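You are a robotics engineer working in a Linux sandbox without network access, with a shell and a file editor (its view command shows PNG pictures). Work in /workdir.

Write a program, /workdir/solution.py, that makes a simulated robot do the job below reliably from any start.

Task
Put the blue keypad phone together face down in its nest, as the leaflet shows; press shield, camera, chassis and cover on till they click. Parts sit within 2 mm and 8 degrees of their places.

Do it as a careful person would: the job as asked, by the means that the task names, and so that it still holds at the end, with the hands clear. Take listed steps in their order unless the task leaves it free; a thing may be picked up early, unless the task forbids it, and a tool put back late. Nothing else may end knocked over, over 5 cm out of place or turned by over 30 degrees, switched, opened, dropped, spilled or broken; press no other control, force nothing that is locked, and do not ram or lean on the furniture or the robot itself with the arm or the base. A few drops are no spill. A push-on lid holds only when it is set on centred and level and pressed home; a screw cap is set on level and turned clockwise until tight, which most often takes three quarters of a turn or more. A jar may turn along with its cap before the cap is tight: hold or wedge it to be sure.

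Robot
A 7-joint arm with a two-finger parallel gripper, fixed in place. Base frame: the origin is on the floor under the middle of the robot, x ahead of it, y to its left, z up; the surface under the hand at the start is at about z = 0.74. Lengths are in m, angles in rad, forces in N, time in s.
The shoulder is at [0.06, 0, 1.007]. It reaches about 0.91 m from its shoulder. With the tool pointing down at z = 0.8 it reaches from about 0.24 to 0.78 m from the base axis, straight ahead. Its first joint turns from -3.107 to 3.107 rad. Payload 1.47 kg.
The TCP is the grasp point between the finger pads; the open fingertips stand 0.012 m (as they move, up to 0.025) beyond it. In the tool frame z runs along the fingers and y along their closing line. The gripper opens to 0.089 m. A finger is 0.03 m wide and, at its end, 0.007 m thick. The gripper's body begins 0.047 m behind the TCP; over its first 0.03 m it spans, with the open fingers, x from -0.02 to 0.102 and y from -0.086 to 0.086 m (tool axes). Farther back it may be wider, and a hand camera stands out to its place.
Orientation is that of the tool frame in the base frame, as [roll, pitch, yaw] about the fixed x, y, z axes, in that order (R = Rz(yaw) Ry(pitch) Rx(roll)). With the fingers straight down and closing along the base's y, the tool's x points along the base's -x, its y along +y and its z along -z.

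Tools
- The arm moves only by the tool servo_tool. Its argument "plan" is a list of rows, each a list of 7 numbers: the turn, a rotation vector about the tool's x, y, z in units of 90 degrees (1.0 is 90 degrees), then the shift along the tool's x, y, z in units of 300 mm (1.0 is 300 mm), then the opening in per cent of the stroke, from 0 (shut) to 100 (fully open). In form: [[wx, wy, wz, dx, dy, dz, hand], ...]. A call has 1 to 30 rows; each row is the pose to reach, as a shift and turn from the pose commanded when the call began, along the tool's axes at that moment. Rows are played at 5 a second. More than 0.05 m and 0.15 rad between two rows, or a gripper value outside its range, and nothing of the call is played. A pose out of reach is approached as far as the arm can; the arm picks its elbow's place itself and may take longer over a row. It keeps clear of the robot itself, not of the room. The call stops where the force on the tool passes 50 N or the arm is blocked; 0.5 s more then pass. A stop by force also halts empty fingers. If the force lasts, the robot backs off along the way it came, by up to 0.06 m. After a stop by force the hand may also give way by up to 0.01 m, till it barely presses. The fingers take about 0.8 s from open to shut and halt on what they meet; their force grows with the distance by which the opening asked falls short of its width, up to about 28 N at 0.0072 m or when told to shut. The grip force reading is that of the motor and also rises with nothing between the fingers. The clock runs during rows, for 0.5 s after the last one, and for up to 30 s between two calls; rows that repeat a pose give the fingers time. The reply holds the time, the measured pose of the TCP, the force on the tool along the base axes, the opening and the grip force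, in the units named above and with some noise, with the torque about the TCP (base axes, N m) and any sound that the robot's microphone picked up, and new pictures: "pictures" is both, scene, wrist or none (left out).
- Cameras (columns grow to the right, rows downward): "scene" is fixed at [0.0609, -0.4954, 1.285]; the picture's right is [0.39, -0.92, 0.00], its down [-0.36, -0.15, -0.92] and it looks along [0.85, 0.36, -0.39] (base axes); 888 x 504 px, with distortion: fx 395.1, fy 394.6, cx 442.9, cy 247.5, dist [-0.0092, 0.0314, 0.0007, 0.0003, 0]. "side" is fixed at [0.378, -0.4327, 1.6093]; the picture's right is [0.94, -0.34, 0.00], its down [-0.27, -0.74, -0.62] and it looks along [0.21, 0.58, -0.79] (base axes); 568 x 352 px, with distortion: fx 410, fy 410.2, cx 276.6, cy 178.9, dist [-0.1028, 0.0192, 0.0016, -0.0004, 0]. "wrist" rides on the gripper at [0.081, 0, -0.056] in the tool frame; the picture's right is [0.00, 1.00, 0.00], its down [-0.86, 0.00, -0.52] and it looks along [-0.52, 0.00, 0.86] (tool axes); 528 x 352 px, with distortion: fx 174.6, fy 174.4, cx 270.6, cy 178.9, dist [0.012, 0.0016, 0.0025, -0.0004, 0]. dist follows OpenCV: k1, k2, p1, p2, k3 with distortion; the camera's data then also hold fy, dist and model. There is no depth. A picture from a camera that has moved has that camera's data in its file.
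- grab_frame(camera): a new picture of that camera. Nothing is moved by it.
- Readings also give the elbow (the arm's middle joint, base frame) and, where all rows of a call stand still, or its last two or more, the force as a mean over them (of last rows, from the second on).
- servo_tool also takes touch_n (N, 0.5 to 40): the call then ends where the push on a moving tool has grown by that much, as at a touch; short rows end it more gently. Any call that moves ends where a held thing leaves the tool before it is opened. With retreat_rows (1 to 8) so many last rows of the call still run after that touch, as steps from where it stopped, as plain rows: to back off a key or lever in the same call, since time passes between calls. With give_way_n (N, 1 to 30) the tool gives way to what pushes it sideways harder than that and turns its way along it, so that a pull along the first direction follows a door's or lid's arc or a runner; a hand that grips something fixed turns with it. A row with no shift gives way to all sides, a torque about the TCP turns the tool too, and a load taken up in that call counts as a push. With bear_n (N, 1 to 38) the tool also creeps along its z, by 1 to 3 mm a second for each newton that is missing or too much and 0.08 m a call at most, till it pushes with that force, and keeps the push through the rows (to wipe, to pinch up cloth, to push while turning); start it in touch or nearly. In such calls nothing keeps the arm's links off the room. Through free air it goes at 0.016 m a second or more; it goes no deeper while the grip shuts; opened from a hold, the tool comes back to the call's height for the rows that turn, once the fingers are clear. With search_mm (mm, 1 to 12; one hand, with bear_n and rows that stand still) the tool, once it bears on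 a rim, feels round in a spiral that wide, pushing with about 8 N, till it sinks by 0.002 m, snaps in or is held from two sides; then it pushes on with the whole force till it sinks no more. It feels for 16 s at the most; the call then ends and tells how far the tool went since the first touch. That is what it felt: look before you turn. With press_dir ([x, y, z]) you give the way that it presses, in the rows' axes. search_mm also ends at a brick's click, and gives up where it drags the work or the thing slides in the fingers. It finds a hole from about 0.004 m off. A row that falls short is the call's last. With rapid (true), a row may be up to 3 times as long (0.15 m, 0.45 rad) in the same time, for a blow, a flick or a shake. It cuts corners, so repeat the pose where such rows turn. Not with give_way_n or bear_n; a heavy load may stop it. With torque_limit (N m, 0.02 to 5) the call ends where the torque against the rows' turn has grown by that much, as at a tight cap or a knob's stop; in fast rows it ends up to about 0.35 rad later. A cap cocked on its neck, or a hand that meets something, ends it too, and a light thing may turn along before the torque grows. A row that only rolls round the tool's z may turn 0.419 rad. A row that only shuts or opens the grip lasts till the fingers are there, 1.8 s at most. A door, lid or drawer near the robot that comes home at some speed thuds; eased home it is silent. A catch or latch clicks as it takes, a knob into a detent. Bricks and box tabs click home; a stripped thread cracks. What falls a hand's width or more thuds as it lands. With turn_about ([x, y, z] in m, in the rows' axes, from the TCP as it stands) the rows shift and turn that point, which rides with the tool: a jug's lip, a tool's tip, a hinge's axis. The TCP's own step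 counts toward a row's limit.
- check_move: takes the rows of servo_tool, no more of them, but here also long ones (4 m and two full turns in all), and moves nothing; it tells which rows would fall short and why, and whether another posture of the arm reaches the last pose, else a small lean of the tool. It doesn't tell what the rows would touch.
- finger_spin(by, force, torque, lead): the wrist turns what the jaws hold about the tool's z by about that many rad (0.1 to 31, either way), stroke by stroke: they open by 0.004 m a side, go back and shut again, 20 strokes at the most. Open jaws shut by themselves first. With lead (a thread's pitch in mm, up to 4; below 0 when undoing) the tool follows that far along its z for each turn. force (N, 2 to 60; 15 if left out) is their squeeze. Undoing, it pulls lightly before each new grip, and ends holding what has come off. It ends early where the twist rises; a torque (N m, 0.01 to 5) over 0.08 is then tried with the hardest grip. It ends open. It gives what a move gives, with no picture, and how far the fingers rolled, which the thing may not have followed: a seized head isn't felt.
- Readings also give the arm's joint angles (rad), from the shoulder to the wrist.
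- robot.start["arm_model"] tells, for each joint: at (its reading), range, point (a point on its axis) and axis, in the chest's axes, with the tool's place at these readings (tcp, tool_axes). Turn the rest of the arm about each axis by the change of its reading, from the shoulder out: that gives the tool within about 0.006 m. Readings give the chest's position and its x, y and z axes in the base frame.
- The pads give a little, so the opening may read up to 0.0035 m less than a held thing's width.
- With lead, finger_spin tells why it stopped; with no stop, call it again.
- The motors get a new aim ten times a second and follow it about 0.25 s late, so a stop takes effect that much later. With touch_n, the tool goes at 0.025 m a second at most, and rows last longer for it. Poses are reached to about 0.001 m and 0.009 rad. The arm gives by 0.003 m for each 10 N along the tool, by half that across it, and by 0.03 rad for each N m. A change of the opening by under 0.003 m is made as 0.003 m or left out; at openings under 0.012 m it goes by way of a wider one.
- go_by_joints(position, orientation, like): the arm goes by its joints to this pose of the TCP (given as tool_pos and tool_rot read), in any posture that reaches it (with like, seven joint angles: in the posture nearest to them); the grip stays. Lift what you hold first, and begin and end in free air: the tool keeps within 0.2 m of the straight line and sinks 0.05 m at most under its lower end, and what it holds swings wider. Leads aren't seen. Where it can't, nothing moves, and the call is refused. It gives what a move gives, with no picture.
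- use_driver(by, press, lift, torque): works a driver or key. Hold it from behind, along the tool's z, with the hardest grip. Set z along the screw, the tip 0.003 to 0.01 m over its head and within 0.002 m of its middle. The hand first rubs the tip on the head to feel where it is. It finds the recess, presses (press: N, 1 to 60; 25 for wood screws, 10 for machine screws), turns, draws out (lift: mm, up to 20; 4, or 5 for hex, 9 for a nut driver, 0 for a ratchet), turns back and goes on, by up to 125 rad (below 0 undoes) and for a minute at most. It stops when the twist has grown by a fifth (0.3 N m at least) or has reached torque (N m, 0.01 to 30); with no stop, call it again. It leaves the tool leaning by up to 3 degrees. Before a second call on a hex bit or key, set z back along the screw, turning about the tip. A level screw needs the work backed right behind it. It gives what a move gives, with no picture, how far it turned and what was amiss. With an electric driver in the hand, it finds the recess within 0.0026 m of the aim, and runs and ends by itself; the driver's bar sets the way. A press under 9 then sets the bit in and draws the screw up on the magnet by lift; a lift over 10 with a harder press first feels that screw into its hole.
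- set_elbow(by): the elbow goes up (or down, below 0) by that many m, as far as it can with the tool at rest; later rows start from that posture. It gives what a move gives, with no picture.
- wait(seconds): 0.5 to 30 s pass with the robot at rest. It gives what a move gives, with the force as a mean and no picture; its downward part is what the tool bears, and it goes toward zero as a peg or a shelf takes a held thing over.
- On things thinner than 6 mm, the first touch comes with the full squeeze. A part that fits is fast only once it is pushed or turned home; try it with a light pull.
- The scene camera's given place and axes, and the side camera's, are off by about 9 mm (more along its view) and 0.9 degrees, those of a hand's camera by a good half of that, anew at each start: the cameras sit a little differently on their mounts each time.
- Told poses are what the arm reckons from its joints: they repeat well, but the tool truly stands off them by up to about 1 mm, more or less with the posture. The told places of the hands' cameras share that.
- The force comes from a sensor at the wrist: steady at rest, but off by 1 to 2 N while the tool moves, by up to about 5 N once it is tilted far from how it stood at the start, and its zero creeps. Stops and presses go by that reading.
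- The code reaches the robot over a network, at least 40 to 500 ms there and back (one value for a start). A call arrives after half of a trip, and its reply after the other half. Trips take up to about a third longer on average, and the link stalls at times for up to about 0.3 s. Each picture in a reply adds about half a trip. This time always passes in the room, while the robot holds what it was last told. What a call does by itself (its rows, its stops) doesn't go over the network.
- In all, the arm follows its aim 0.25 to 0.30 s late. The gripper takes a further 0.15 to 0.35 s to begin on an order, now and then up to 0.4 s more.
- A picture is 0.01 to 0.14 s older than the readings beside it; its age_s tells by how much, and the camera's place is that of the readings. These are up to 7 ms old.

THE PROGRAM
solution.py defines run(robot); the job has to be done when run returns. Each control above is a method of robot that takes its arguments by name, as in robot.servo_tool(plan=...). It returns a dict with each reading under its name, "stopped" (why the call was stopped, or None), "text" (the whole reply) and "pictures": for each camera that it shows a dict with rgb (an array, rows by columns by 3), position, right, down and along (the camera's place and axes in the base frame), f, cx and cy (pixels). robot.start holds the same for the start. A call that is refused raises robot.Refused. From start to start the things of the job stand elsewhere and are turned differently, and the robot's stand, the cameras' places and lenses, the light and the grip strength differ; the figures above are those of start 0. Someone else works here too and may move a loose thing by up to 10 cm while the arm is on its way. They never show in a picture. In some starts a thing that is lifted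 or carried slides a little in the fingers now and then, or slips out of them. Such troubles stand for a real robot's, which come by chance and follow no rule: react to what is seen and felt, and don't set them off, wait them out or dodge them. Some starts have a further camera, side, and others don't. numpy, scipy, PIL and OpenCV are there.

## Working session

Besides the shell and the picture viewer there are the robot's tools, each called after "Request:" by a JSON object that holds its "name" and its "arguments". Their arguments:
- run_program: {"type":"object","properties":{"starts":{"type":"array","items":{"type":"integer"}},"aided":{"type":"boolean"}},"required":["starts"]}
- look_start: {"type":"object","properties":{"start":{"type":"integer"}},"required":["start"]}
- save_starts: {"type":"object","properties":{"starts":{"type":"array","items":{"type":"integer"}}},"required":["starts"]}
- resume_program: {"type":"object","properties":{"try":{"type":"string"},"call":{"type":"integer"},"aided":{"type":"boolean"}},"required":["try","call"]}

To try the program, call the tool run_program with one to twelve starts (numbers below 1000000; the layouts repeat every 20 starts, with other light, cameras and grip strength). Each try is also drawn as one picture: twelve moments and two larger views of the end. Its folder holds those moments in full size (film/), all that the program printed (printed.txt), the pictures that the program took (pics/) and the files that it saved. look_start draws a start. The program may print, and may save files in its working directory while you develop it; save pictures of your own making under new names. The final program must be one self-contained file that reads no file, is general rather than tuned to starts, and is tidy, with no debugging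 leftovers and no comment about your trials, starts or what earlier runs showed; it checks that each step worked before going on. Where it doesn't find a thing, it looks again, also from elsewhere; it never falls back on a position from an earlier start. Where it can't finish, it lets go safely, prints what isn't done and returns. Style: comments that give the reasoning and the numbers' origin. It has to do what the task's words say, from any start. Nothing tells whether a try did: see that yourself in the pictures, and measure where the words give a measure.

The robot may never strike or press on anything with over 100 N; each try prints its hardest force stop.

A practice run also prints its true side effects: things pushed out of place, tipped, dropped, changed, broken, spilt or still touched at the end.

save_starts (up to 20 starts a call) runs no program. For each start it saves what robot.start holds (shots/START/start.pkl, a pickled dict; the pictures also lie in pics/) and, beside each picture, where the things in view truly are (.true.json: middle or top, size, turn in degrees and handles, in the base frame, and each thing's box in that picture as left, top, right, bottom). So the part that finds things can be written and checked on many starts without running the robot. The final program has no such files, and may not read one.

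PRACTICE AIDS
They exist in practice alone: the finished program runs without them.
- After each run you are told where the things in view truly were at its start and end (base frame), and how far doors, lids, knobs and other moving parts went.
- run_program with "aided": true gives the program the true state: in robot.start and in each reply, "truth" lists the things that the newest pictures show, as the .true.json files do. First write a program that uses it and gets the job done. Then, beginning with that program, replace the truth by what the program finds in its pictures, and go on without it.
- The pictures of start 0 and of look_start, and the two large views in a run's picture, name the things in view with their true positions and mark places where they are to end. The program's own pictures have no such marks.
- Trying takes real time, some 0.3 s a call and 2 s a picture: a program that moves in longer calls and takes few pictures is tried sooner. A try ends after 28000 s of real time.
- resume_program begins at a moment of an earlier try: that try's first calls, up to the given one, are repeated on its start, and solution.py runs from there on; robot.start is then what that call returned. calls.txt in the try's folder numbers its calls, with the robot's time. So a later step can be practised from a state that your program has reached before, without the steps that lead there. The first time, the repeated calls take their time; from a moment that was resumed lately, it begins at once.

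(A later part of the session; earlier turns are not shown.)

```bash
cd /workdir && sed -n 1,330p solution.py
```

```text
"""Puts the blue keypad phone together, face down in its nest.

All seeing is done with the hand's camera, by fitting drawings of the things to its pictures.

1. Find the nest, and use it to measure where the camera truly sits on the hand.
2. Find the fifteen parts on their rests beside the nest.
3. For each part, in the leaflet's order: look at its seat, look at the part, grip it, and let it
   slide into its seat from just above. Then look and feel that it is in, rub it in if it rides on
   an edge, and press it till it clicks if it is a push fit.

A part that slips or has been moved is sought again. Lengths are in mm, angles in rad, forces in N.
"""

from collections import namedtuple
from contextlib import suppress
from copy import deepcopy

import cv2
import numpy as np
from scipy.optimize import least_squares
from scipy.spatial.transform import Rotation


# ---------------------------------------------------------------------------------------------
# Poses: 4 x 4 matrices
# ---------------------------------------------------------------------------------------------

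def pose(x=0.0, y=0.0, z=0.0, yaw=0.0):
    T = np.eye(4)
    T[:2, :2] = [[np.cos(yaw), -np.sin(yaw)], [np.sin(yaw), np.cos(yaw)]]
    T[:3, 3] = x, y, z
    return T


def twist(v):
    """The pose of a shift v[:3] and a rotation vector v[3:]."""
    T = pose(*v[:3])
    T[:3, :3] = Rotation.from_rotvec(v[3:]).as_matrix()
    return T


def untwist(T):
    return np.r_[T[:3, 3], Rotation.from_matrix(T[:3, :3]).as_rotvec()]


def inv(T):
    return np.linalg.inv(T)


def apply(T, points):
    return np.asarray(points, float) @ T[:3, :3].T + T[:3, 3]


def yaw_of(T):
    return np.arctan2(T[1, 0], T[0, 0])


def wrap(angle, period=2 * np.pi):
    return (angle + period / 2) % period - period / 2


def unit(angle):
    return np.array([np.cos(angle), np.sin(angle)])


# ---------------------------------------------------------------------------------------------
# Drawings of the things: upright prisms and flat prints
# ---------------------------------------------------------------------------------------------

Solid = namedtuple('Solid', 'outlines z0 z1 top sides')


def rect(w, h, x=0.0, y=0.0, r=0.0):
    """Counter-clockwise outline of a rectangle about (x, y) with corner radius r."""
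    arc = np.linspace(0, np.pi / 2, 6) if r else [0.0]
    corners = [(1, 1), (-1, 1), (-1, -1), (1, -1)]
    return np.array([np.array([x + i * (w / 2 - r), y + j * (h / 2 - r)])
                     + r * unit(a + k * np.pi / 2) for k, (i, j) in enumerate(corners) for a in arc])


def disc(d, x=0.0, y=0.0):
    return rect(d, d, x, y, d / 2)


def arrow(w, h, x, y):
    """A triangle that points along +y from its base at y."""
    return np.array([[x - w / 2, y], [x + w / 2, y], [x, y + h]])


def dim(colour, by):
    return tuple(int(by * c) for c in colour)


def prism(outline, z0, z1, top, side=None, holes=()):
    """The walls of holes get less light than the outer ones."""
    side = side or dim(top, 0.8)
    return Solid([outline] + [hole[::-1] for hole in holes], z0, z1, top,
                 [side] + [dim(side, 0.5)] * len(holes))


def flat(outline, z, colour):
    return prism(outline, z, z, colour)


# The makers' sizes and prints, in mm, measured in rectified close-ups. A part's frame sits in the
# middle of its underside, y toward the phone's top end. Colours are as seen in white light.
MAT, TABLE = (125, 125, 125), (75, 105, 125)
BLACK, RED, GOLD, STEEL = (45, 45, 45), (175, 60, 50), (190, 160, 105), (165, 165, 150)
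BLUE, GREEN, CREAM, WHITE = (65, 95, 145), (50, 95, 65), (190, 185, 165), (205, 205, 195)
BLUISH = (-0.3, -0.7, 1.0)      # a mix of the three that is about 0 for all but the blue parts
CORNERS = [(1, 1), (-1, 1), (-1, -1), (1, -1)]


def fence(w, h, x, y):
    """The low wall that rings a seat on the board."""
    return prism(rect(w + 1.4, h + 1.4, x, y), 1, 2.3, (52, 55, 52), (32, 32, 32), [rect(w, h, x, y)])


def corner_walls(w, h, y, length, thick, z0, z1, top, side):
    """Eight short walls at the corners of a seat of w by h."""
    walls = [(length, thick, (w - length) / 2, (h + thick) / 2),
             (thick, length, (w + thick) / 2, (h - length) / 2)]
    return [prism(rect(a, b, i * dx, y + j * dy), z0, z1, top, side)
            for i, j in CORNERS for a, b, dx, dy in walls]


def key_mat(length, rows, colour, arrow_y):
    return [prism(rect(42, length, r=2), 2.8, 4, colour), flat(arrow(4, 4, -6.2, arrow_y), 4, RED),
            *[flat(disc(3.2, x, y), 4, (55, 55, 55)) for x in (-12.5, 0, 12.5) for y in rows]]


NEST = [prism(rect(95.3, 167.4), -13.5, -8.6, (130, 135, 135), (70, 75, 75)),
        flat(arrow(18, 12, 0, 69.3), -8.6, RED),
        *[flat(disc(6.8, 39.9 * i, 76 * j), -6.6, STEEL) for i, j in CORNERS],
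        prism(rect(63.7, 129.6), -8.6, -0.3, CREAM, (130, 125, 110)),
        *corner_walls(55.8, 121.7, 0, 22.5, 3.5, -0.3, 3.6, (191, 186, 166), (130, 125, 110))]

SHELL_INSIDE = rect(49.2, 115.4, r=5.8)
KEY_HOLES = [rect(38.6, 12.5, 0, -5.5, 1), rect(38.6, 36.3, 0, -33, 1)]
DECK, WELL = rect(51.1, 117.7, r=7.2), rect(36, 52.6, 0, -9.2)
WINDOWS = [rect(28.3, 19.1, 0, -9.6), rect(13.2, 5.8, 0, 10.8)]
DRAWINGS = {
    'shell': [prism(rect(54, 120, r=8), 0, 2.8, BLUE, (66, 95, 145), [SHELL_INSIDE]),
              prism(rect(50.6, 116.6, r=6.5), 2.8, 5.8, BLUE, (66, 95, 145), [SHELL_INSIDE]),
              prism(SHELL_INSIDE, 0, 1.2, (55, 55, 55), None, KEY_HOLES),
              *[flat(hole, 0.2, (105, 105, 100)) for hole in KEY_HOLES],
              flat(rect(38.4, 38.3, 0, 25, 0.7), 1.2, (135, 150, 148)),
              flat(rect(11.8, 3.8, 0, 51.3), 1.2, (125, 120, 108))],
    'menu pad': key_mat(15, [0], (115, 170, 115), 1.7),
    'number pad': key_mat(39, [-14.55, -4.85, 4.85, 14.55], WHITE, 14.5),
    'earpiece': [prism(rect(16, 7), 0, 3, BLACK), flat(rect(6.3, 4.2, r=0.7), 3, (145, 145, 135)),
                 flat(rect(2.1, 2.8, -5.5), 3, GOLD), flat(rect(2.1, 2.8, 5.5), 3, GOLD)],
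    'screen': [prism(rect(41, 41), 0, 3, (190, 190, 180)), flat(arrow(6.4, 6, 0, 12), 3, RED),
               flat(rect(20, 11, 0, -14.4), 3, (200, 140, 50))],
    'board': [prism(rect(48, 113.6, r=5.5), 0, 1, GREEN),
              fence(11.5, 11.5, -15.1, 47.3), fence(10.5, 10.5, 0, 47.3),
              fence(11.5, 9.5, 15.1, 47.3), fence(23.4, 16.5, 0, -46.3),
              flat(rect(28.6, 14.6, 0, 27.2), 1, (45, 78, 55)), flat(rect(23, 16, 0, -46.3), 1, (45, 78, 55)),
              flat(rect(8.1, 8.1, 0, 47.3), 1, BLACK), flat(rect(9.3, 9.3, -6.7, 27.3), 1, BLACK),
              flat(rect(8, 6.9, 6.4, 27.3), 1, BLACK), flat(rect(25, 14.7, 0, -9), 1, BLACK),
              *[flat(rect(2.4, 3.4, x, y), 1, GOLD) for x in (-5.5, -0.8, 3.95) for y in (-6.2, -11.85)],
              prism(rect(11.2, 3.8, 0, 11.1), 1, 2.5, BLACK),
              *[flat(rect(2, 3.2, x, 11.1), 2.5, GOLD) for x in (-3.45, 0, 3.45)],
              *corner_walls(31.4, 17.4, 27.2, 5, 0.6, 1, 2.3, STEEL, STEEL),
              *corner_walls(26.5, 16.6, -9, 5, 0.6, 1, 2.6, STEEL, STEEL)],
    'camera': [prism(rect(9, 9), 0, 5, (58, 56, 58), (30, 30, 30)), flat(disc(6.4), 5, (75, 75, 83)),
               flat(disc(2.9), 5, (96, 106, 153))],
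    'shield': [prism(rect(30, 16), 0, 3, STEEL),
               *[flat(disc(1.3, x, y), 3, BLACK) for x in (-8.9, 0, 8.9) for y in (-3.9, 3.9)]],
    'motor': [prism(disc(10), 0, 4, (150, 148, 135)), flat(disc(7.6), 4, RED)],
    'torch': [prism(rect(10, 8), 0, 5, WHITE), flat(disc(5), 5, (165, 165, 150)),
              flat(disc(3), 5, (205, 185, 75))],
    'SIM': [prism(rect(25, 15), 0, 1, (225, 190, 50)), flat(rect(11, 4.4), 1, (150, 125, 35)),
            flat(np.array([[8.4, -7.2], [12.2, -7.2], [12.2, -3.4]]), 1, BLACK)],
    'speaker': [prism(rect(22, 15), 0, 4, BLACK), flat(rect(18.4, 11.3, r=5), 4, STEEL),
                flat(rect(14.8, 7.7, r=3.6), 4, (190, 125, 65))],
    'chassis': [prism(rect(53.7, 120, r=8), 0, 5.9, (150, 150, 145), (150, 150, 145), [DECK]),
                prism(DECK, 4.6, 7.5, (60, 60, 60), (60, 60, 60), [WELL]),
                prism(WELL, 3.8, 4.6, (50, 50, 50), None, WINDOWS),
                flat(WELL, 0.1, (70, 70, 70)),
                flat(rect(29.4, 11.6, 0, 26.2), 7.5, (230, 230, 215)),
                flat(rect(22, 6.5, 0, 26.2), 7.5, (165, 165, 155)),
                flat(rect(6.7, 6.7, 0, 47), 7.5, (25, 25, 25)),
                flat(rect(6.7, 5.8, 15.1, 47), 7.5, (25, 25, 25))],
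    'battery': [prism(rect(34, 50), 0, 5, (195, 195, 188), (110, 110, 110)),
                flat(rect(33.4, 9.9, 0, 19.85), 5, (62, 112, 102)),
                *[flat(rect(2.4, 4.5, x, 21.6), 5, GOLD) for x in (-3.7, 0, 3.7)],
                flat(rect(20.6, 4.7, 0, -17.7), 5, (115, 115, 110))],
    'cover': [prism(rect(53.8, 119.8, r=8.3), 1, 6, (58, 90, 145)),
              flat(rect(27.5, 12.5, 6.45, 46.9, 1.2), 6, (38, 38, 36)),
              flat(disc(6.4, 0, 46.9), 6, (58, 65, 82)), flat(disc(5.5, 14.8, 46.9), 6, (225, 218, 165)),
              *[flat(rect(17, 1.2, 0, y), 6, (70, 75, 90)) for y in (-43.4, -45.8, -48.2)]],
}


# ---------------------------------------------------------------------------------------------
# Seeing: draw a thing into a picture, and move it till drawing and picture agree
# ---------------------------------------------------------------------------------------------

FINE = 4            # drawings are made this much finer than the picture, then averaged down
LENS_BLUR = 0.7     # px; how soft an edge is in the hand camera's pictures

# How far a fit may stray from its first guess (mm and rad, along the thing's own axes).
NUDGED = (1, 1, 1e-3, 1e-4, 1e-4, 0.01)     # has at most been jogged
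FLAT = (10, 10, 0.01, 1e-4, 1e-4, 0.3)      # lies level at a known height
LEVEL = (10, 10, 10, 1e-4, 1e-4, 0.3)       # lies level
FREE = (10, 10, 10, 0.2, 0.2, 0.3)

Fit = namedtuple('Fit', 'pose score seen info')


class View:
    """A picture, freed of lens distortion, with the camera's pose and the pixels it can trust."""

    def __init__(self, picture):
        self.K = np.array([[picture['f'], 0, picture['cx']],
                           [0, picture.get('fy', picture['f']), picture['cy']], [0, 0, 1.0]])
        h, w = picture['rgb'].shape[:2]
        u, v = cv2.initUndistortRectifyMap(self.K, np.array(picture.get('dist', [0.0] * 5), float),
                                           None, self.K, (w, h), cv2.CV_32FC1)
        self.rgb = cv2.remap(picture['rgb'].astype(np.float32), u, v, cv2.INTER_CUBIC,
                             borderMode=cv2.BORDER_REPLICATE)
        self.clear = ((u > 1) & (u < w - 2) & (v > 1) & (v < h - 2)).astype(np.uint8)
        axes = np.array([picture['right'], picture['down'], picture['along']], float).T
        self.told = pose(*(1000 * np.array(picture['position'], float)))
        self.told[:3, :3] = Rotation.from_matrix(axes).as_matrix()
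        self.camera = self.told
        self.hue = None         # if set, only this mix of red, green and blue is looked at

    def project(self, T, points):
        """Pixels of points given in the frame T; what is behind the lens lands far outside."""
        q = apply(inv(self.camera) @ T, points)
        return (q[:, :2] / np.maximum(q[:, 2:], 5.0)) * self.K.diagonal()[:2] + self.K[:2, 2]

    def hide(self, T, corners):
        """Distrust the pixels that a convex body covers."""
        hull = cv2.convexHull(np.round(self.project(T, corners) * 16).astype(np.int32))
        cv2.fillConvexPoly(self.clear, hull, 0, shift=4)

    def plan(self, T, size, scale):
        """The picture as a map of the plane z = 0 of T, `scale` mm a pixel, and its valid part."""
        w, h = (int(round(s / scale)) for s in size)
        to_plane = np.array([[scale, 0, -scale * (w - 1) / 2], [0, -scale, scale * (h - 1) / 2],
                             [0, 0, 0], [0, 0, 1]])
        H = self.K @ (inv(self.camera) @ T)[:3] @ to_plane
        flags = cv2.INTER_LINEAR | cv2.WARP_INVERSE_MAP
        ahead = H[2, 0] * np.arange(w) + H[2, 1] * np.arange(h)[:, None] + H[2, 2] > 0
        valid = cv2.warpPerspective(self.clear * 255, H, (w, h), flags=flags) > 250
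        return cv2.warpPerspective(self.rgb, H, (w, h), flags=flags), valid & ahead


def draw(view, things, box):
    """Paints things [(solids, pose)] from the bottom up into the pixel box (u0, v0, u1, v1).

    Gives a fine image of face numbers, and for each number (thing's index, colour, height).
    Going up slab by slab hides what is hidden, as the camera is above all of them.
    """
    u0, v0, u1, v1 = box
    image = np.zeros(((v1 - v0) * FINE, (u1 - u0) * FINE), np.uint8)
    faces = {None: 0}
    eyes = [apply(inv(T), view.camera[:3, 3])[:2] for _, T in things]

    def pixels(T, outline, z):
        uv = view.project(T, np.c_[outline, np.full(len(outline), z)])
        return np.round(((uv - (u0, v0) + 0.5) * FINE - 0.5) * 16).astype(np.int32)

    def number(*face):
        return faces.setdefault(face, len(faces))

    solids = [(i, T, s) for i, (group, T) in enumerate(things) for s in group]
    levels = sorted({round(T[2, 3] + z, 1) for _, T, s in solids for z in (s.z0, s.z1)})
    for below, level in zip([-np.inf] + levels, levels):
        tops = []
        for i, T, s in solids:
            foot, head = round(T[2, 3] + s.z0, 1), round(T[2, 3] + s.z1, 1)
            if foot <= below and level <= head:
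                za, zb = s.z0 + below - foot, s.z1 + level - head
                for o, side in zip(s.outlines, s.sides):
                    edge, sight = np.roll(o, -1, 0) - o, eyes[i] - o
                    facing = edge[:, 1] * sight[:, 0] > edge[:, 0] * sight[:, 1]
                    a, b = pixels(T, o, za), pixels(T, o, zb)
                    n = number(i, side, (s.z0 + s.z1) / 2)
                    for quad in np.stack([a, np.roll(a, -1, 0), np.roll(b, -1, 0), b], 1)[facing]:
                        cv2.fillConvexPoly(image, quad, n, shift=4)
            if head == level:
                tops.append(([pixels(T, o, s.z1) for o in s.outlines], number(i, s.top, s.z1)))
        for outlines, n in tops:
            cv2.fillPoly(image, outlines, n, shift=4)
    return image, list(faces)[1:]


def blur(image, sigma):
    return cv2.GaussianBlur(image, (0, 0), sigma).reshape(image.shape)


def corners_of(solids):
    return np.vstack([np.c_[s.outlines[0], np.full(len(s.outlines[0]), z)]
                      for s in solids for z in (s.z0, s.z1)])


def compare(view, solids, T, ground, others, sigma):
    """Compares a picture with the drawing of a thing before the colour `ground`, among `others`.

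    Light and colour cast are unknown, so each face's colour is fitted, and only edges are compared
    (a band-pass at `sigma` px), which leaves out soft shadows. Gives the normal equations for a
    better pose, the edges' correlation under the drawing's own colours, and the share in view.
    """
    corners = corners_of(solids)
    uv = view.project(T, corners)
    size, margin = view.clear.shape[::-1], int(3 * sigma + 5)
    u0, v0 = np.clip(uv.min(0) - margin, 0, size).astype(int)
    u1, v1 = np.clip(uv.max(0) + margin, 0, size).astype(int)
    unseen = np.zeros((6, 6)), np.zeros(6), 0.0, 0.0
    if min(u1 - u0, v1 - v0) < 2 * margin:
        return unseen
    fine, faces = draw(view, [(solids, T), *others], (u0, v0, u1, v1))

    def share(numbers):
        table = np.zeros(256, np.uint8)
        table[numbers] = 255
        small = cv2.resize(cv2.LUT(fine, table), (u1 - u0, v1 - v0), interpolation=cv2.INTER_AREA)
        return small.astype(np.float32) / 255

    paints = {ground: [0]}
    for n, (_, colour, _) in enumerate(faces, 1):
        paints.setdefault(colour, []).append(n)
    own = share([n for n, face in enumerate(faces, 1) if face[0] == 0]) > 0
    clear = view.clear[v0:v1, u0:u1].astype(np.float32)
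    reach = 2 * int(1.5 * sigma + 2) + 1
    near = (cv2.dilate(own.astype(np.uint8), np.ones((reach, reach))) > 0) & (clear > 0)
```

View /workdir/runs/060_start160/film.png

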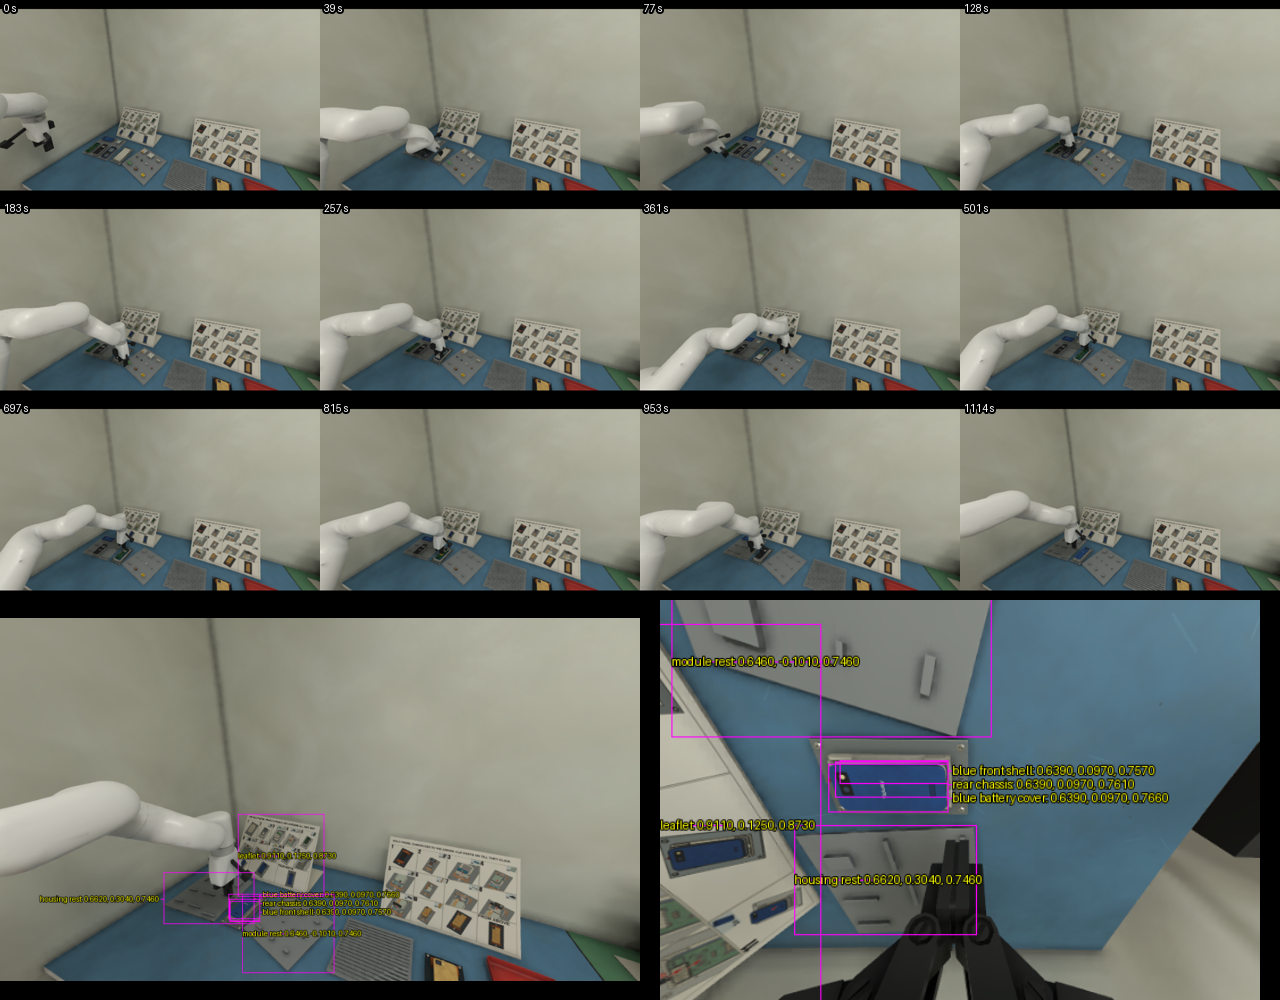

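```bash
cd /workdir && sed -n 330,760p solution.py
```

```text
    near = (cv2.dilate(own.astype(np.uint8), np.ones((reach, reach))) > 0) & (clear > 0)
    if near.sum() < 40:
        return unseen
    weights = [blur(clear, s)[..., None] + 1e-4 for s in (sigma, 2 * sigma + 1.5)]

    def edges(image):
        image = image * clear[..., None]
        return blur(image, sigma) / weights[0] - blur(image, 2 * sigma + 1.5) / weights[1]

    picture = view.rgb[v0:v1, u0:u1]
    shares = blur(np.dstack([share(numbers) for numbers in paints.values()]), LENS_BLUR)
    drawn = np.array(list(paints), np.float32)
    light = picture[near].mean(0) / (shares[near] @ drawn).mean(0)
    drawn *= light
    if view.hue is not None:
        mix = np.outer(view.hue / light, np.ones(3)).astype(np.float32)
        picture, drawn = picture @ mix, drawn @ mix
    basis = edges(shares)
    A, b = basis[near], edges(picture)[near]
    expected = A @ drawn
    # Far from the right pose, free colours could fit by swapping light and dark, so the coarse
    # steps keep close to the drawing's own.
    stiff = np.diag(0.1 / sigma + max(sigma - 1, 0) * np.square(A).sum(0))
    colours = drawn + np.linalg.solve(A.T @ A + stiff, A.T @ (b - expected))
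    model = basis @ colours.astype(np.float32)
    error = b - model[near]

    # How each pixel's point on the thing moves in the picture with each of the six freedoms.
    heights = np.full(256, -99, np.float32)
    heights[1:len(faces) + 1] = [z if i == 0 else -99 for i, _, z in faces]
    height = heights[fine[FINE // 2::FINE, FINE // 2::FINE]]
    height = np.maximum(cv2.dilate(height, np.ones((3, 3))), corners[:, 2].min())[near]
    v, u = np.nonzero(near)
    rays = np.c_[u + u0, v + v0, np.ones(len(u))] @ inv(view.K).T
    eye = inv(T) @ view.camera
    depth = (height - eye[2, 3]) / (rays @ eye[2, :3])
    points = apply(eye, rays * depth[:, None])
    du, dv = (np.gradient(model, axis=k)[near] * view.K[1 - k, 1 - k] for k in (1, 0))
    slope = np.stack([du, dv, -du * rays[:, :1] - dv * rays[:, 1:2]], -1) @ eye[:3, :3].T
    slope /= -depth[:, None, None]
    J = np.concatenate([slope, np.cross(points[:, None], slope)], -1).reshape(-1, 6)

    # Large errors are edges that the drawing lacks, and count less. Neighbouring pixels and the
    # three colours share their errors, about ten to one.
    miss = np.linalg.norm(error, axis=1)
    trust = np.repeat(1 / (1 + (miss / (4 * np.median(miss) + 1e-3)) ** 2), 3)
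    trust /= 10 * np.mean(miss ** 2) + 1e-3
    score = (expected * b).sum() / np.sqrt((expected ** 2).sum() * (b ** 2).sum() + 1e-9)
    hull = cv2.convexHull((uv - (u0, v0)).astype(np.float32))
    inside = cv2.fillConvexPoly(np.zeros_like(clear), hull.astype(np.int32), 1)
    seen = min(1.0, (inside * clear).sum() / cv2.contourArea(hull))
    return J.T @ (J * trust[:, None]), J.T @ (trust * error.ravel()), float(score), float(seen)


def fit(views, solids, guess, ground, others=(), spread=FLAT, coarse=2.5):
    """Refines a pose in all views at once; makes good an error of about twice `coarse` px."""
    T, prior, corners = guess, np.diag(1 / np.square(spread)), corners_of(solids[:1])
    for sigma in [s for s in (7.0, 4.0, 2.5, 1.5) if s <= coarse] + [0.7]:
        for _ in range(6):
            H, g, scores, seen = zip(*(compare(view, solids, T, ground, others, sigma) for view in views))
            step = twist(np.linalg.solve(sum(H) + prior, sum(g) + prior @ untwist(inv(T) @ guess)))
            T = T @ step
            if np.abs(apply(step, corners) - corners).max() < 0.05 * sigma ** 1.5:
                break
    return Fit(T, np.dot(scores, seen) / (sum(seen) + 1e-9), max(seen), sum(H))


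def search(view, solids, ground, around, radius, turn=np.pi, count=3):
    """The likeliest poses of a thing within `radius` mm and `turn` rad of the pose `around`.

    The thing's plan is slid over the picture's plan, both in the logarithm of brightness: there
    light and colour cast drop out, and the contrast of an edge can be matched too.
    """
    corners = corners_of(solids)
    half, top = np.linalg.norm(corners[:, :2], axis=1).max(), max(s.z1 for s in solids)
    scale = max(half / 22, 0.7)
    n = int(half / scale) + 4
    side = 2 * (n + int(radius / scale)) + 1
    plan, valid = view.plan(around @ pose(z=top), (side * scale,) * 2, scale / 2)
    plan, valid = (cv2.resize(a.astype(np.float32), (side, side), interpolation=cv2.INTER_AREA)
                   for a in (plan, valid))
    if not valid.any():
        return []

    def edges(image, weight):
        image = np.log(np.maximum(image, 0) + 0.1 * image[weight > 0].mean()) * weight[..., None]
        sharp, soft = (blur(image, s) / (blur(weight, s)[..., None] + 1e-4) for s in (1, 3))
        band = (sharp - soft) * weight[..., None]
        return band - 0.5 * band.mean(2, keepdims=True)     # shadows change brightness, not hue

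    plan = edges(plan, valid)
    energy = np.square(plan).sum(2)
    found = []
    for yaw in np.linspace(-turn, turn, 2 * int(turn * half / scale / 3) + 1) if turn else [0.0]:
        image = np.full(((2 * n + 1) * FINE,) * 2 + (3,), ground, np.float32)
        for s in sorted(solids, key=lambda s: s.z1):
            outlines = [(o @ pose(yaw=yaw)[:2, :2].T * (1, -1) / scale + n + 0.5) * FINE - 0.5
                        for o in s.outlines]
            cv2.fillPoly(image, [np.round(16 * o).astype(np.int32) for o in outlines], s.top, shift=4)
        image = cv2.resize(image, (2 * n + 1,) * 2, interpolation=cv2.INTER_AREA)
        area = cv2.dilate((np.abs(image - ground).sum(2) > 1).astype(np.float32), np.ones((5, 5)))
        pattern = edges(image, np.ones_like(area)) * area[..., None]
        match = 2 * cv2.matchTemplate(plan, pattern, cv2.TM_CCORR) / (
            cv2.matchTemplate(energy, area, cv2.TM_CCORR) + np.square(pattern).sum())
        for _ in range(count):
            _, best, _, (u, v) = cv2.minMaxLoc(match)
            cv2.circle(match, (u, v), n // 2, -1, -1)
            x, y = (np.array([u, v]) + n - side // 2) * (scale, -scale)
            found.append((best, x, y, yaw))
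    chosen = []
    for best, x, y, yaw in sorted(found, reverse=True):
        if all(np.hypot(x - a, y - b) > half / 2 or abs(wrap(yaw - c)) > 0.6 for _, a, b, c in chosen):
            chosen.append((best, x, y, yaw))
    return [(best, around @ pose(x, y, 0, yaw)) for best, x, y, yaw in chosen[:count]]


# ---------------------------------------------------------------------------------------------
# The arm
# ---------------------------------------------------------------------------------------------

SHOULDER = np.array([60.0, 0.0, 1007.0])
STROKE = 88.8       # mm between the open fingers
FINGER = 15.0       # half of a finger's width


def hand(heading, lean=0.0):
    """The tool pointing down with its camera toward `heading`; a lean tips the fingers that way."""
    return pose(yaw=heading) @ twist([0, 0, 0, 0, -lean, 0]) @ np.diag([1.0, -1, -1, 1])


def tip(opening):
    """How far the fingertips stand beyond the TCP: they swing on links of 55 mm."""
    return np.sqrt(55 ** 2 - (opening / 2 - 9) ** 2) - 29.85


def above(T, height):
    return pose(z=height) @ T


def box(x, y, z):
    return [(a, b, c) for a in x for b in y for c in z]


def toe_height(T, opening):
    """The height of the lowest corner of the fingertips, whose ends are flat for 4 mm of their 7."""
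    side = opening / 2 + 4
    return apply(T, box((-FINGER, FINGER), (-side, side), (tip(opening),)))[:, 2].min()


def raised(T, height):
    """The tool pose T, lifted if need be to have the fingertips at `height` whatever the opening."""
    return above(T, max(0, height - toe_height(T, 18)))


def bearing(T):
    return np.arctan2(T[1, 3] - SHOULDER[1], T[0, 3] - SHOULDER[0])


def tilt_of(T):
    """The level rotation vector that takes straight down into the tool's z."""
    return np.cross([0, 0, -1], T[:3, 2]) / np.sinc(np.arccos(min(-T[2, 2], 1)) / np.pi)


def lean_of(T):
    return np.linalg.norm(tilt_of(T))


def heading_of(T):
    return yaw_of(twist([0, 0, 0, *-tilt_of(T)]) @ T)


def wrist_turn(T):
    """About the last joint's angle: the camera's heading, counted from straight outward."""
    return wrap(heading_of(T) - bearing(T))


def reachable(T):
    """The wrist sits 267 mm behind the TCP and 76 mm off its axis, at most 647 mm from the shoulder;
    7 mm of that are kept in hand. The last joint stops at 3.05 rad."""
    x, y, z = apply(inv(T), SHOULDER)
    return np.hypot(np.hypot(x, y) - 76, z + 267) < 640 and abs(wrist_turn(T)) < 2.8


class Hitch(Exception):
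    """A step went wrong, and may be tried again."""


class Arm:
    """Moves in base coordinates. Rows count from the pose last commanded, which is kept in `aim`."""

    def __init__(self, robot):
        self.robot = robot
        self.clicks = 0
        self.read(robot.start)
        self.aim, self.asked = self.tool, self.opening
        self.mount = None               # the hand camera's told pose in the tool frame
        self.mount_error = np.eye(4)    # its true pose in the told one

    def read(self, reply):
        self.reply = reply
        self.tool = pose(*(1000 * np.array(reply['tool_pos'], float)))
        self.tool[:3, :3] = Rotation.from_euler('xyz', reply['tool_rot']).as_matrix()
        self.opening = 1000 * reply['opening']
        self.force = np.array(reply['contact_force'], float)
        # A push fit that comes out again pops.
        text = reply.get('text', '')
        self.clicks += text.count('snap') + text.count('click') - text.count('pop')

    def play(self, poses, **options):
        """Runs through poses, five a second; tells whether nothing stopped it."""
        for first in range(0, len(poses), 30):
            chunk = poses[first:first + 30]
            steps = [untwist(inv(self.aim) @ T) for T in chunk]
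            percent = float(np.clip(100 * self.asked / STROKE, 0, 100))
            plan = [[*(s[3:] / (np.pi / 2)).tolist(), *(s[:3] / 300).tolist(), percent] for s in steps]
            self.read(self.robot.servo_tool(plan=plan, **options))
            if self.reply['stopped'] or 'out of reach' in self.reply['text']:
                self.aim = self.tool
                return False
            self.aim = chunk[-1]
        return True

    @staticmethod
    def line(A, B, step):
        """Poses from A to B, `step` mm apart at most and eased at both ends. The hand turns by way
        of straight outward, since the last joint can't pass the opposite heading."""
        turn = wrist_turn(B) - wrist_turn(A) + wrap(bearing(B) - bearing(A))
        start = np.r_[A[:3, 3], tilt_of(A)]
        change = np.r_[B[:3, 3], tilt_of(B)] - start
        rows = max(np.linalg.norm(change[:3]) / step, (abs(turn) + np.linalg.norm(change[3:])) / 0.13)
        count = int(np.ceil(rows)) + 2 if rows > 1 else 1
        speeds = [min(k + 1, count - k, 3) for k in range(count)]
        return [twist(start + t * change) @ hand(heading_of(A) + t * turn)
                for t in np.cumsum(speeds) / np.sum(speeds)]

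    def go(self, *stops, step=25.0, opening=None, **options):
        """Goes through the given poses in straight lines and comes to rest."""
        if opening is not None:
            self.asked = opening
        poses = [self.aim]
        for T in stops:
            poses += self.line(poses[-1], T, step)
        if not self.play(poses[1:] + poses[-1:], **options):
            raise Hitch(self.reply['stopped'] or 'out of reach')

    def go_by_joints(self, T):
        """To T with the elbow up and the last joint near the middle of its range."""
        rpy = Rotation.from_matrix(T[:3, :3]).as_euler('xyz')
        self.read(self.robot.go_by_joints(position=(T[:3, 3] / 1000).tolist(), orientation=rpy.tolist(),
                                          like=[float(bearing(T)), 0.1, 0, 1.8, 0, 1.4, 0]))
        self.aim = self.tool

    def rise(self, height):
        """Straight up from a touch. Under load the pose commanded lies beyond the one read, by up
        to 1 mm a newton, so the aim is taken anew once the reading shows that the hand is free."""
        goal = self.tool[2, 3] + height
        for _ in range(3):
            self.aim, missing = self.tool, goal - self.tool[2, 3]
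            if missing > height / 3:
                poses = self.line(self.aim, above(self.aim, missing + 0.7 * max(self.force[2], 0)), 3)
                self.play(poses + poses[-1:])
        self.aim = self.tool

    def bear(self, force):
        """Changes the downward push to `force`. The arm gives outward by 0.3 mm a newton and would
        drag the part along, so the hand goes as far the other way and eases off what drag is left."""
        side = 0.2 * self.force[:2] - 0.3 * (force - self.force[2]) * unit(bearing(self.aim))
        self.play([pose(*(side * k / 3)) @ self.aim for k in (1, 2, 3, 3)],
                  bear_n=float(force), press_dir=(-self.aim[2, :3]).tolist())

    def grip(self, opening):
        self.asked = opening
        self.play([self.aim] * 5)

    def let_go(self, width):
        """Fingers that leave at speed fling a light part, so they first only come clear of it."""
        self.grip(width + 1.5)
        self.grip(width + 5)
        self.go(above(self.aim, 8), step=3)

    def holds(self):
        """Empty fingers get to within 0.7 mm of the opening asked."""
        return self.opening > self.asked + 1.8

    def miss(self, T, lever):
        """How far off T the fingertips are: along x, y and z, and by the turn at `lever` mm."""
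        point = (0, 0, tip(self.opening))
        shift = apply(self.tool, point) - apply(T, point)
        return np.r_[shift, lever * untwist(self.tool @ inv(T))[5]]

    def land(self, T, within, lever, tries=24):
        """Comes to rest about `within` mm from T. The joints move in steps worth 0.5 to 1 mm, which
        leaves a scatter of 0.3 mm, so the hand hops anew till its reading is good."""
        for k in range(tries):
            miss = np.abs(self.miss(T, lever))
            if max(*(miss[:2] + 0.5 * miss[3]), miss[2] / 2) < within * (1 + k / 16):
                return True
            self.aim = self.aim @ twist(0.6 * untwist(inv(self.aim) @ self.tool))
            if not self.play([above(T, 3), above(T, 3), above(T, 1), T, T]):
                return False
        return False

    def feel(self, depth, force=2.0, step=1.0):
        """Sinks by `depth` mm at most, till the push has grown by `force`; tells whether it has."""
        count = int(np.ceil(depth / step))
        return not self.play([above(self.aim, -depth * (k + 1) / count) for k in range(count)],
                             touch_n=force)

    def sound_height(self, depth):
        """The height of what the fingertips meet within `depth` mm, or None. A stop may leave them
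        a joint's step clear of it, so they go down again, by 1 mm or about 2.5 N."""
        if not self.feel(depth):
            return None
        self.play([above(self.aim, -1)] * 2)
        return toe_height(self.tool, self.opening)

    def look(self, width=0.0, margin=1.0):
        """A picture from the hand, less what its fingers hide when they hold a thing of `width`."""
        view = View(self.robot.grab_frame(camera='wrist')['pictures']['wrist'])
        if self.mount is None:
            self.mount = inv(self.tool) @ view.told
        view.tool = view.told @ inv(self.mount)
        view.camera = view.told @ self.mount_error
        y, z, m = max(self.opening, width) / 2, tip(self.opening), margin
        for side in (1, -1):
            pad = box((-FINGER - m, FINGER + m), (side * (y - m), side * (y + 7 + m)), (z - 45, z + m))
            rib = box((-8 - m, 8 + m), (side * (y + 6), side * (y + 14 + m)), (z - 45, z - 9 + m))
            link = box((-18 - m, 18 + m), (side * (y + 4 - m), side * (y + 20 + m)), (z - 45, z - 38 + m))
            for body in (pad, rib, link + box((-18, 18), (side * 6, side * 88), (-60, -50))):
                view.hide(view.tool, body)
        view.hide(view.tool, box((-22, 22 + m), (-50, 50), (-70, -45 + m)))
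        return view


# ---------------------------------------------------------------------------------------------
# The parts in the leaflet's order, and how to hold them
# ---------------------------------------------------------------------------------------------

Q = np.pi / 2

# size: width, length and height.      seat: its place in its carrier's frame, clicked home.
# turn, shifts: the hand's heading off the part's y, and the offsets that way which keep the fingers
#     off what already sits round the seat. An offset toward the robot also saves reach.
# rim, deck: how high over the seat its fence stands, and what lies under the fingers there.
# pats: where shut fingers meet this part and no other.
Part = namedtuple('Part', 'size carrier seat turn shifts rim deck pats')
PARTS = {
    'shell':      Part((54, 120, 5.8), 'nest', (0, 0, 0), 0, (0, -10), 3.6, 0, [(0, 25, 1.2)]),
    'menu pad':   Part((42, 15, 4), 'shell', (0, -5.5, 0), 0, (0, -10), 1.2, 5.8, [(0, 0, 3.9)]),
    'number pad': Part((42, 39, 4), 'shell', (0, -33, 0), 0, (0, -10), 1.2, 5.8, [(0, 0, 3.9)]),
    'earpiece':   Part((16, 7, 3), 'shell', (0, 51.3, 1.2), 0, (-10,), 1.5, 1.5, [(0, -2.5, 2.7)]),
    'screen':     Part((41, 41, 3), 'shell', (0, 25, 1.2), 0, (0, -10), 1.5, 4.6, [(0, 0, 2.7)]),
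    'board':      Part((48, 114, 1), 'shell', (0, 0, 4.2), 0, (0, -10), 1.6, 1.6, [(0, 47.3, 2.3), (0, -27, 1)]),
    'shield':     Part((30, 16, 3), 'board', (0, 27.2, 1), 0, (0, -10), 1.4, 1.4, [(0, 0, 3)]),
    'camera':     Part((9, 9, 5), 'board', (0, 47.3, 1), 0, (5,), 1.4, 1.4, [(0, 0, 4.2)]),
    'motor':      Part((10, 10, 4), 'board', (-15.1, 47.3, 1), -Q, (-7, -10), 1.4, 3, [(-10, 0, 3.4)]),
    'torch':      Part((10, 8, 5), 'board', (15.1, 47.3, 1), Q, (-7, -10), 1.4, 3, [(10, 0, 4.2)]),
    'SIM':        Part((25, 15, 1), 'board', (0, -9, 1), 0, (0, -10), 1.5, 1.5, [(0, 0, 1.3)]),
    'speaker':    Part((22, 15, 4), 'board', (0, -46.3, 1), 0, (0, -10), 1.4, 1.4, [(0, 0, 4.1)]),
    'chassis':    Part((54, 120, 7.5), 'shell', (0, 0, 3.6), 0, (0, -10), 2.2, -0.8, [(0, 4, 4.5)]),
    'battery':    Part((34, 50, 5), 'chassis', (0, -9.2, 4.9), 0, (0, -10), 2.7, 2.7, [(0, 0, 5.2)]),
    'cover':      Part((54, 120, 6), 'chassis', (0, 0, 5.4), 0, (0, -10), 2.1, 0.5, [(0, 0, 6)]),
}
KEY_PADS = ('menu pad', 'number pad')
PUSH_FITS = ('shield', 'camera', 'chassis', 'cover')
HIDES = {'board': ('menu pad', 'number pad', 'earpiece', 'screen'),     # the loose parts under a long one
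         'chassis': ('motor', 'torch', 'SIM', 'speaker')}
PROUD = 1.1             # a push fit stands this much higher till it has clicked
FENCE = 1.3             # a part that rides on its fence stands this much higher
DEPTH = 4.0             # the fingertips reach this far under a part, as its pedestal is 7 mm tall; a
                        # shallow grip would let it out at the least slide
RUBBED = 8.0            # a part this near its seat is rubbed in; one farther off is picked up anew
NEAR = 2.5              # nearer than this, picking it up anew would gain nothing
SQUEEZE = 3.5           # asking for this much under a part's width grips it with about 18 N

# Parts that look the same after a share of a turn are taken to have turned as little as may be.
TURN_SEEN = {'motor': 0, 'camera': Q / 2, 'earpiece': Q, 'shield': Q, 'torch': Q, 'speaker': Q}

Grip = namedtuple('Grip', 'tool width')         # the tool's pose in the part's frame; the opening


def is_long(name):
    return PARTS[name].size[1] > 100


def is_after(name, other):
    return list(PARTS).index(name) > list(PARTS).index(other)


def grip_on(name, lean, shift, skew=0.0):
    """A grip across the part. A leaning finger dips only its near corner, the toe; that goes 5 mm
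    short of the point to be held."""
    part = PARTS[name]
    toe, across = 5.0 if lean else FINGER, part.size[1 if part.turn else 0]
    held = pose(*(shift * unit(Q + part.turn)), toe * np.sin(lean) - DEPTH)
    return Grip(held @ hand(Q + part.turn + skew, lean) @ pose(FINGER - toe, 0, -tip(across)),
                across / np.cos(skew) + 2 * toe * abs(np.tan(skew)))


def seated(name):
    """The drawing of a part with the dark gap that rings it in its seat."""
    if name in ('shell', 'chassis', 'cover'):
        return DRAWINGS[name]
    w, h, _ = PARTS[name].size
    gap = rect(w + 1.6, h + 1.6, r=5 if name in ('motor', 'board') else 0)
    return [flat(gap, 0.1, (30, 30, 30)), *DRAWINGS[name]]


def spread_for(name, spread):
    """The motor is round: pictures tell nothing of its turn."""
    return spread[:5] + (1e-4,) if name == 'motor' else spread


def distance(A, B):
    return np.linalg.norm(A[:2, 3] - B[:2, 3])


def covers(solids, P, T):
    """Whether the middle of T lies within the outline of a drawing at P."""
    return bool((np.abs((inv(P) @ T)[:2, 3]) < solids[0].outlines[0].max(0) + 2).all())


def is_free(name, T, spots):
    """Whether the part could lie at T, with the others at their spots."""
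    return not any(covers(DRAWINGS[n], P, T) or covers(DRAWINGS[name], T, P)
                   for n, P in spots.items() if n != name)


def misfit(name, A, B):
    """How far a corner of the part is carried, along x or y, from the pose A to the pose B."""
    w, h, _ = PARTS[name].size
```

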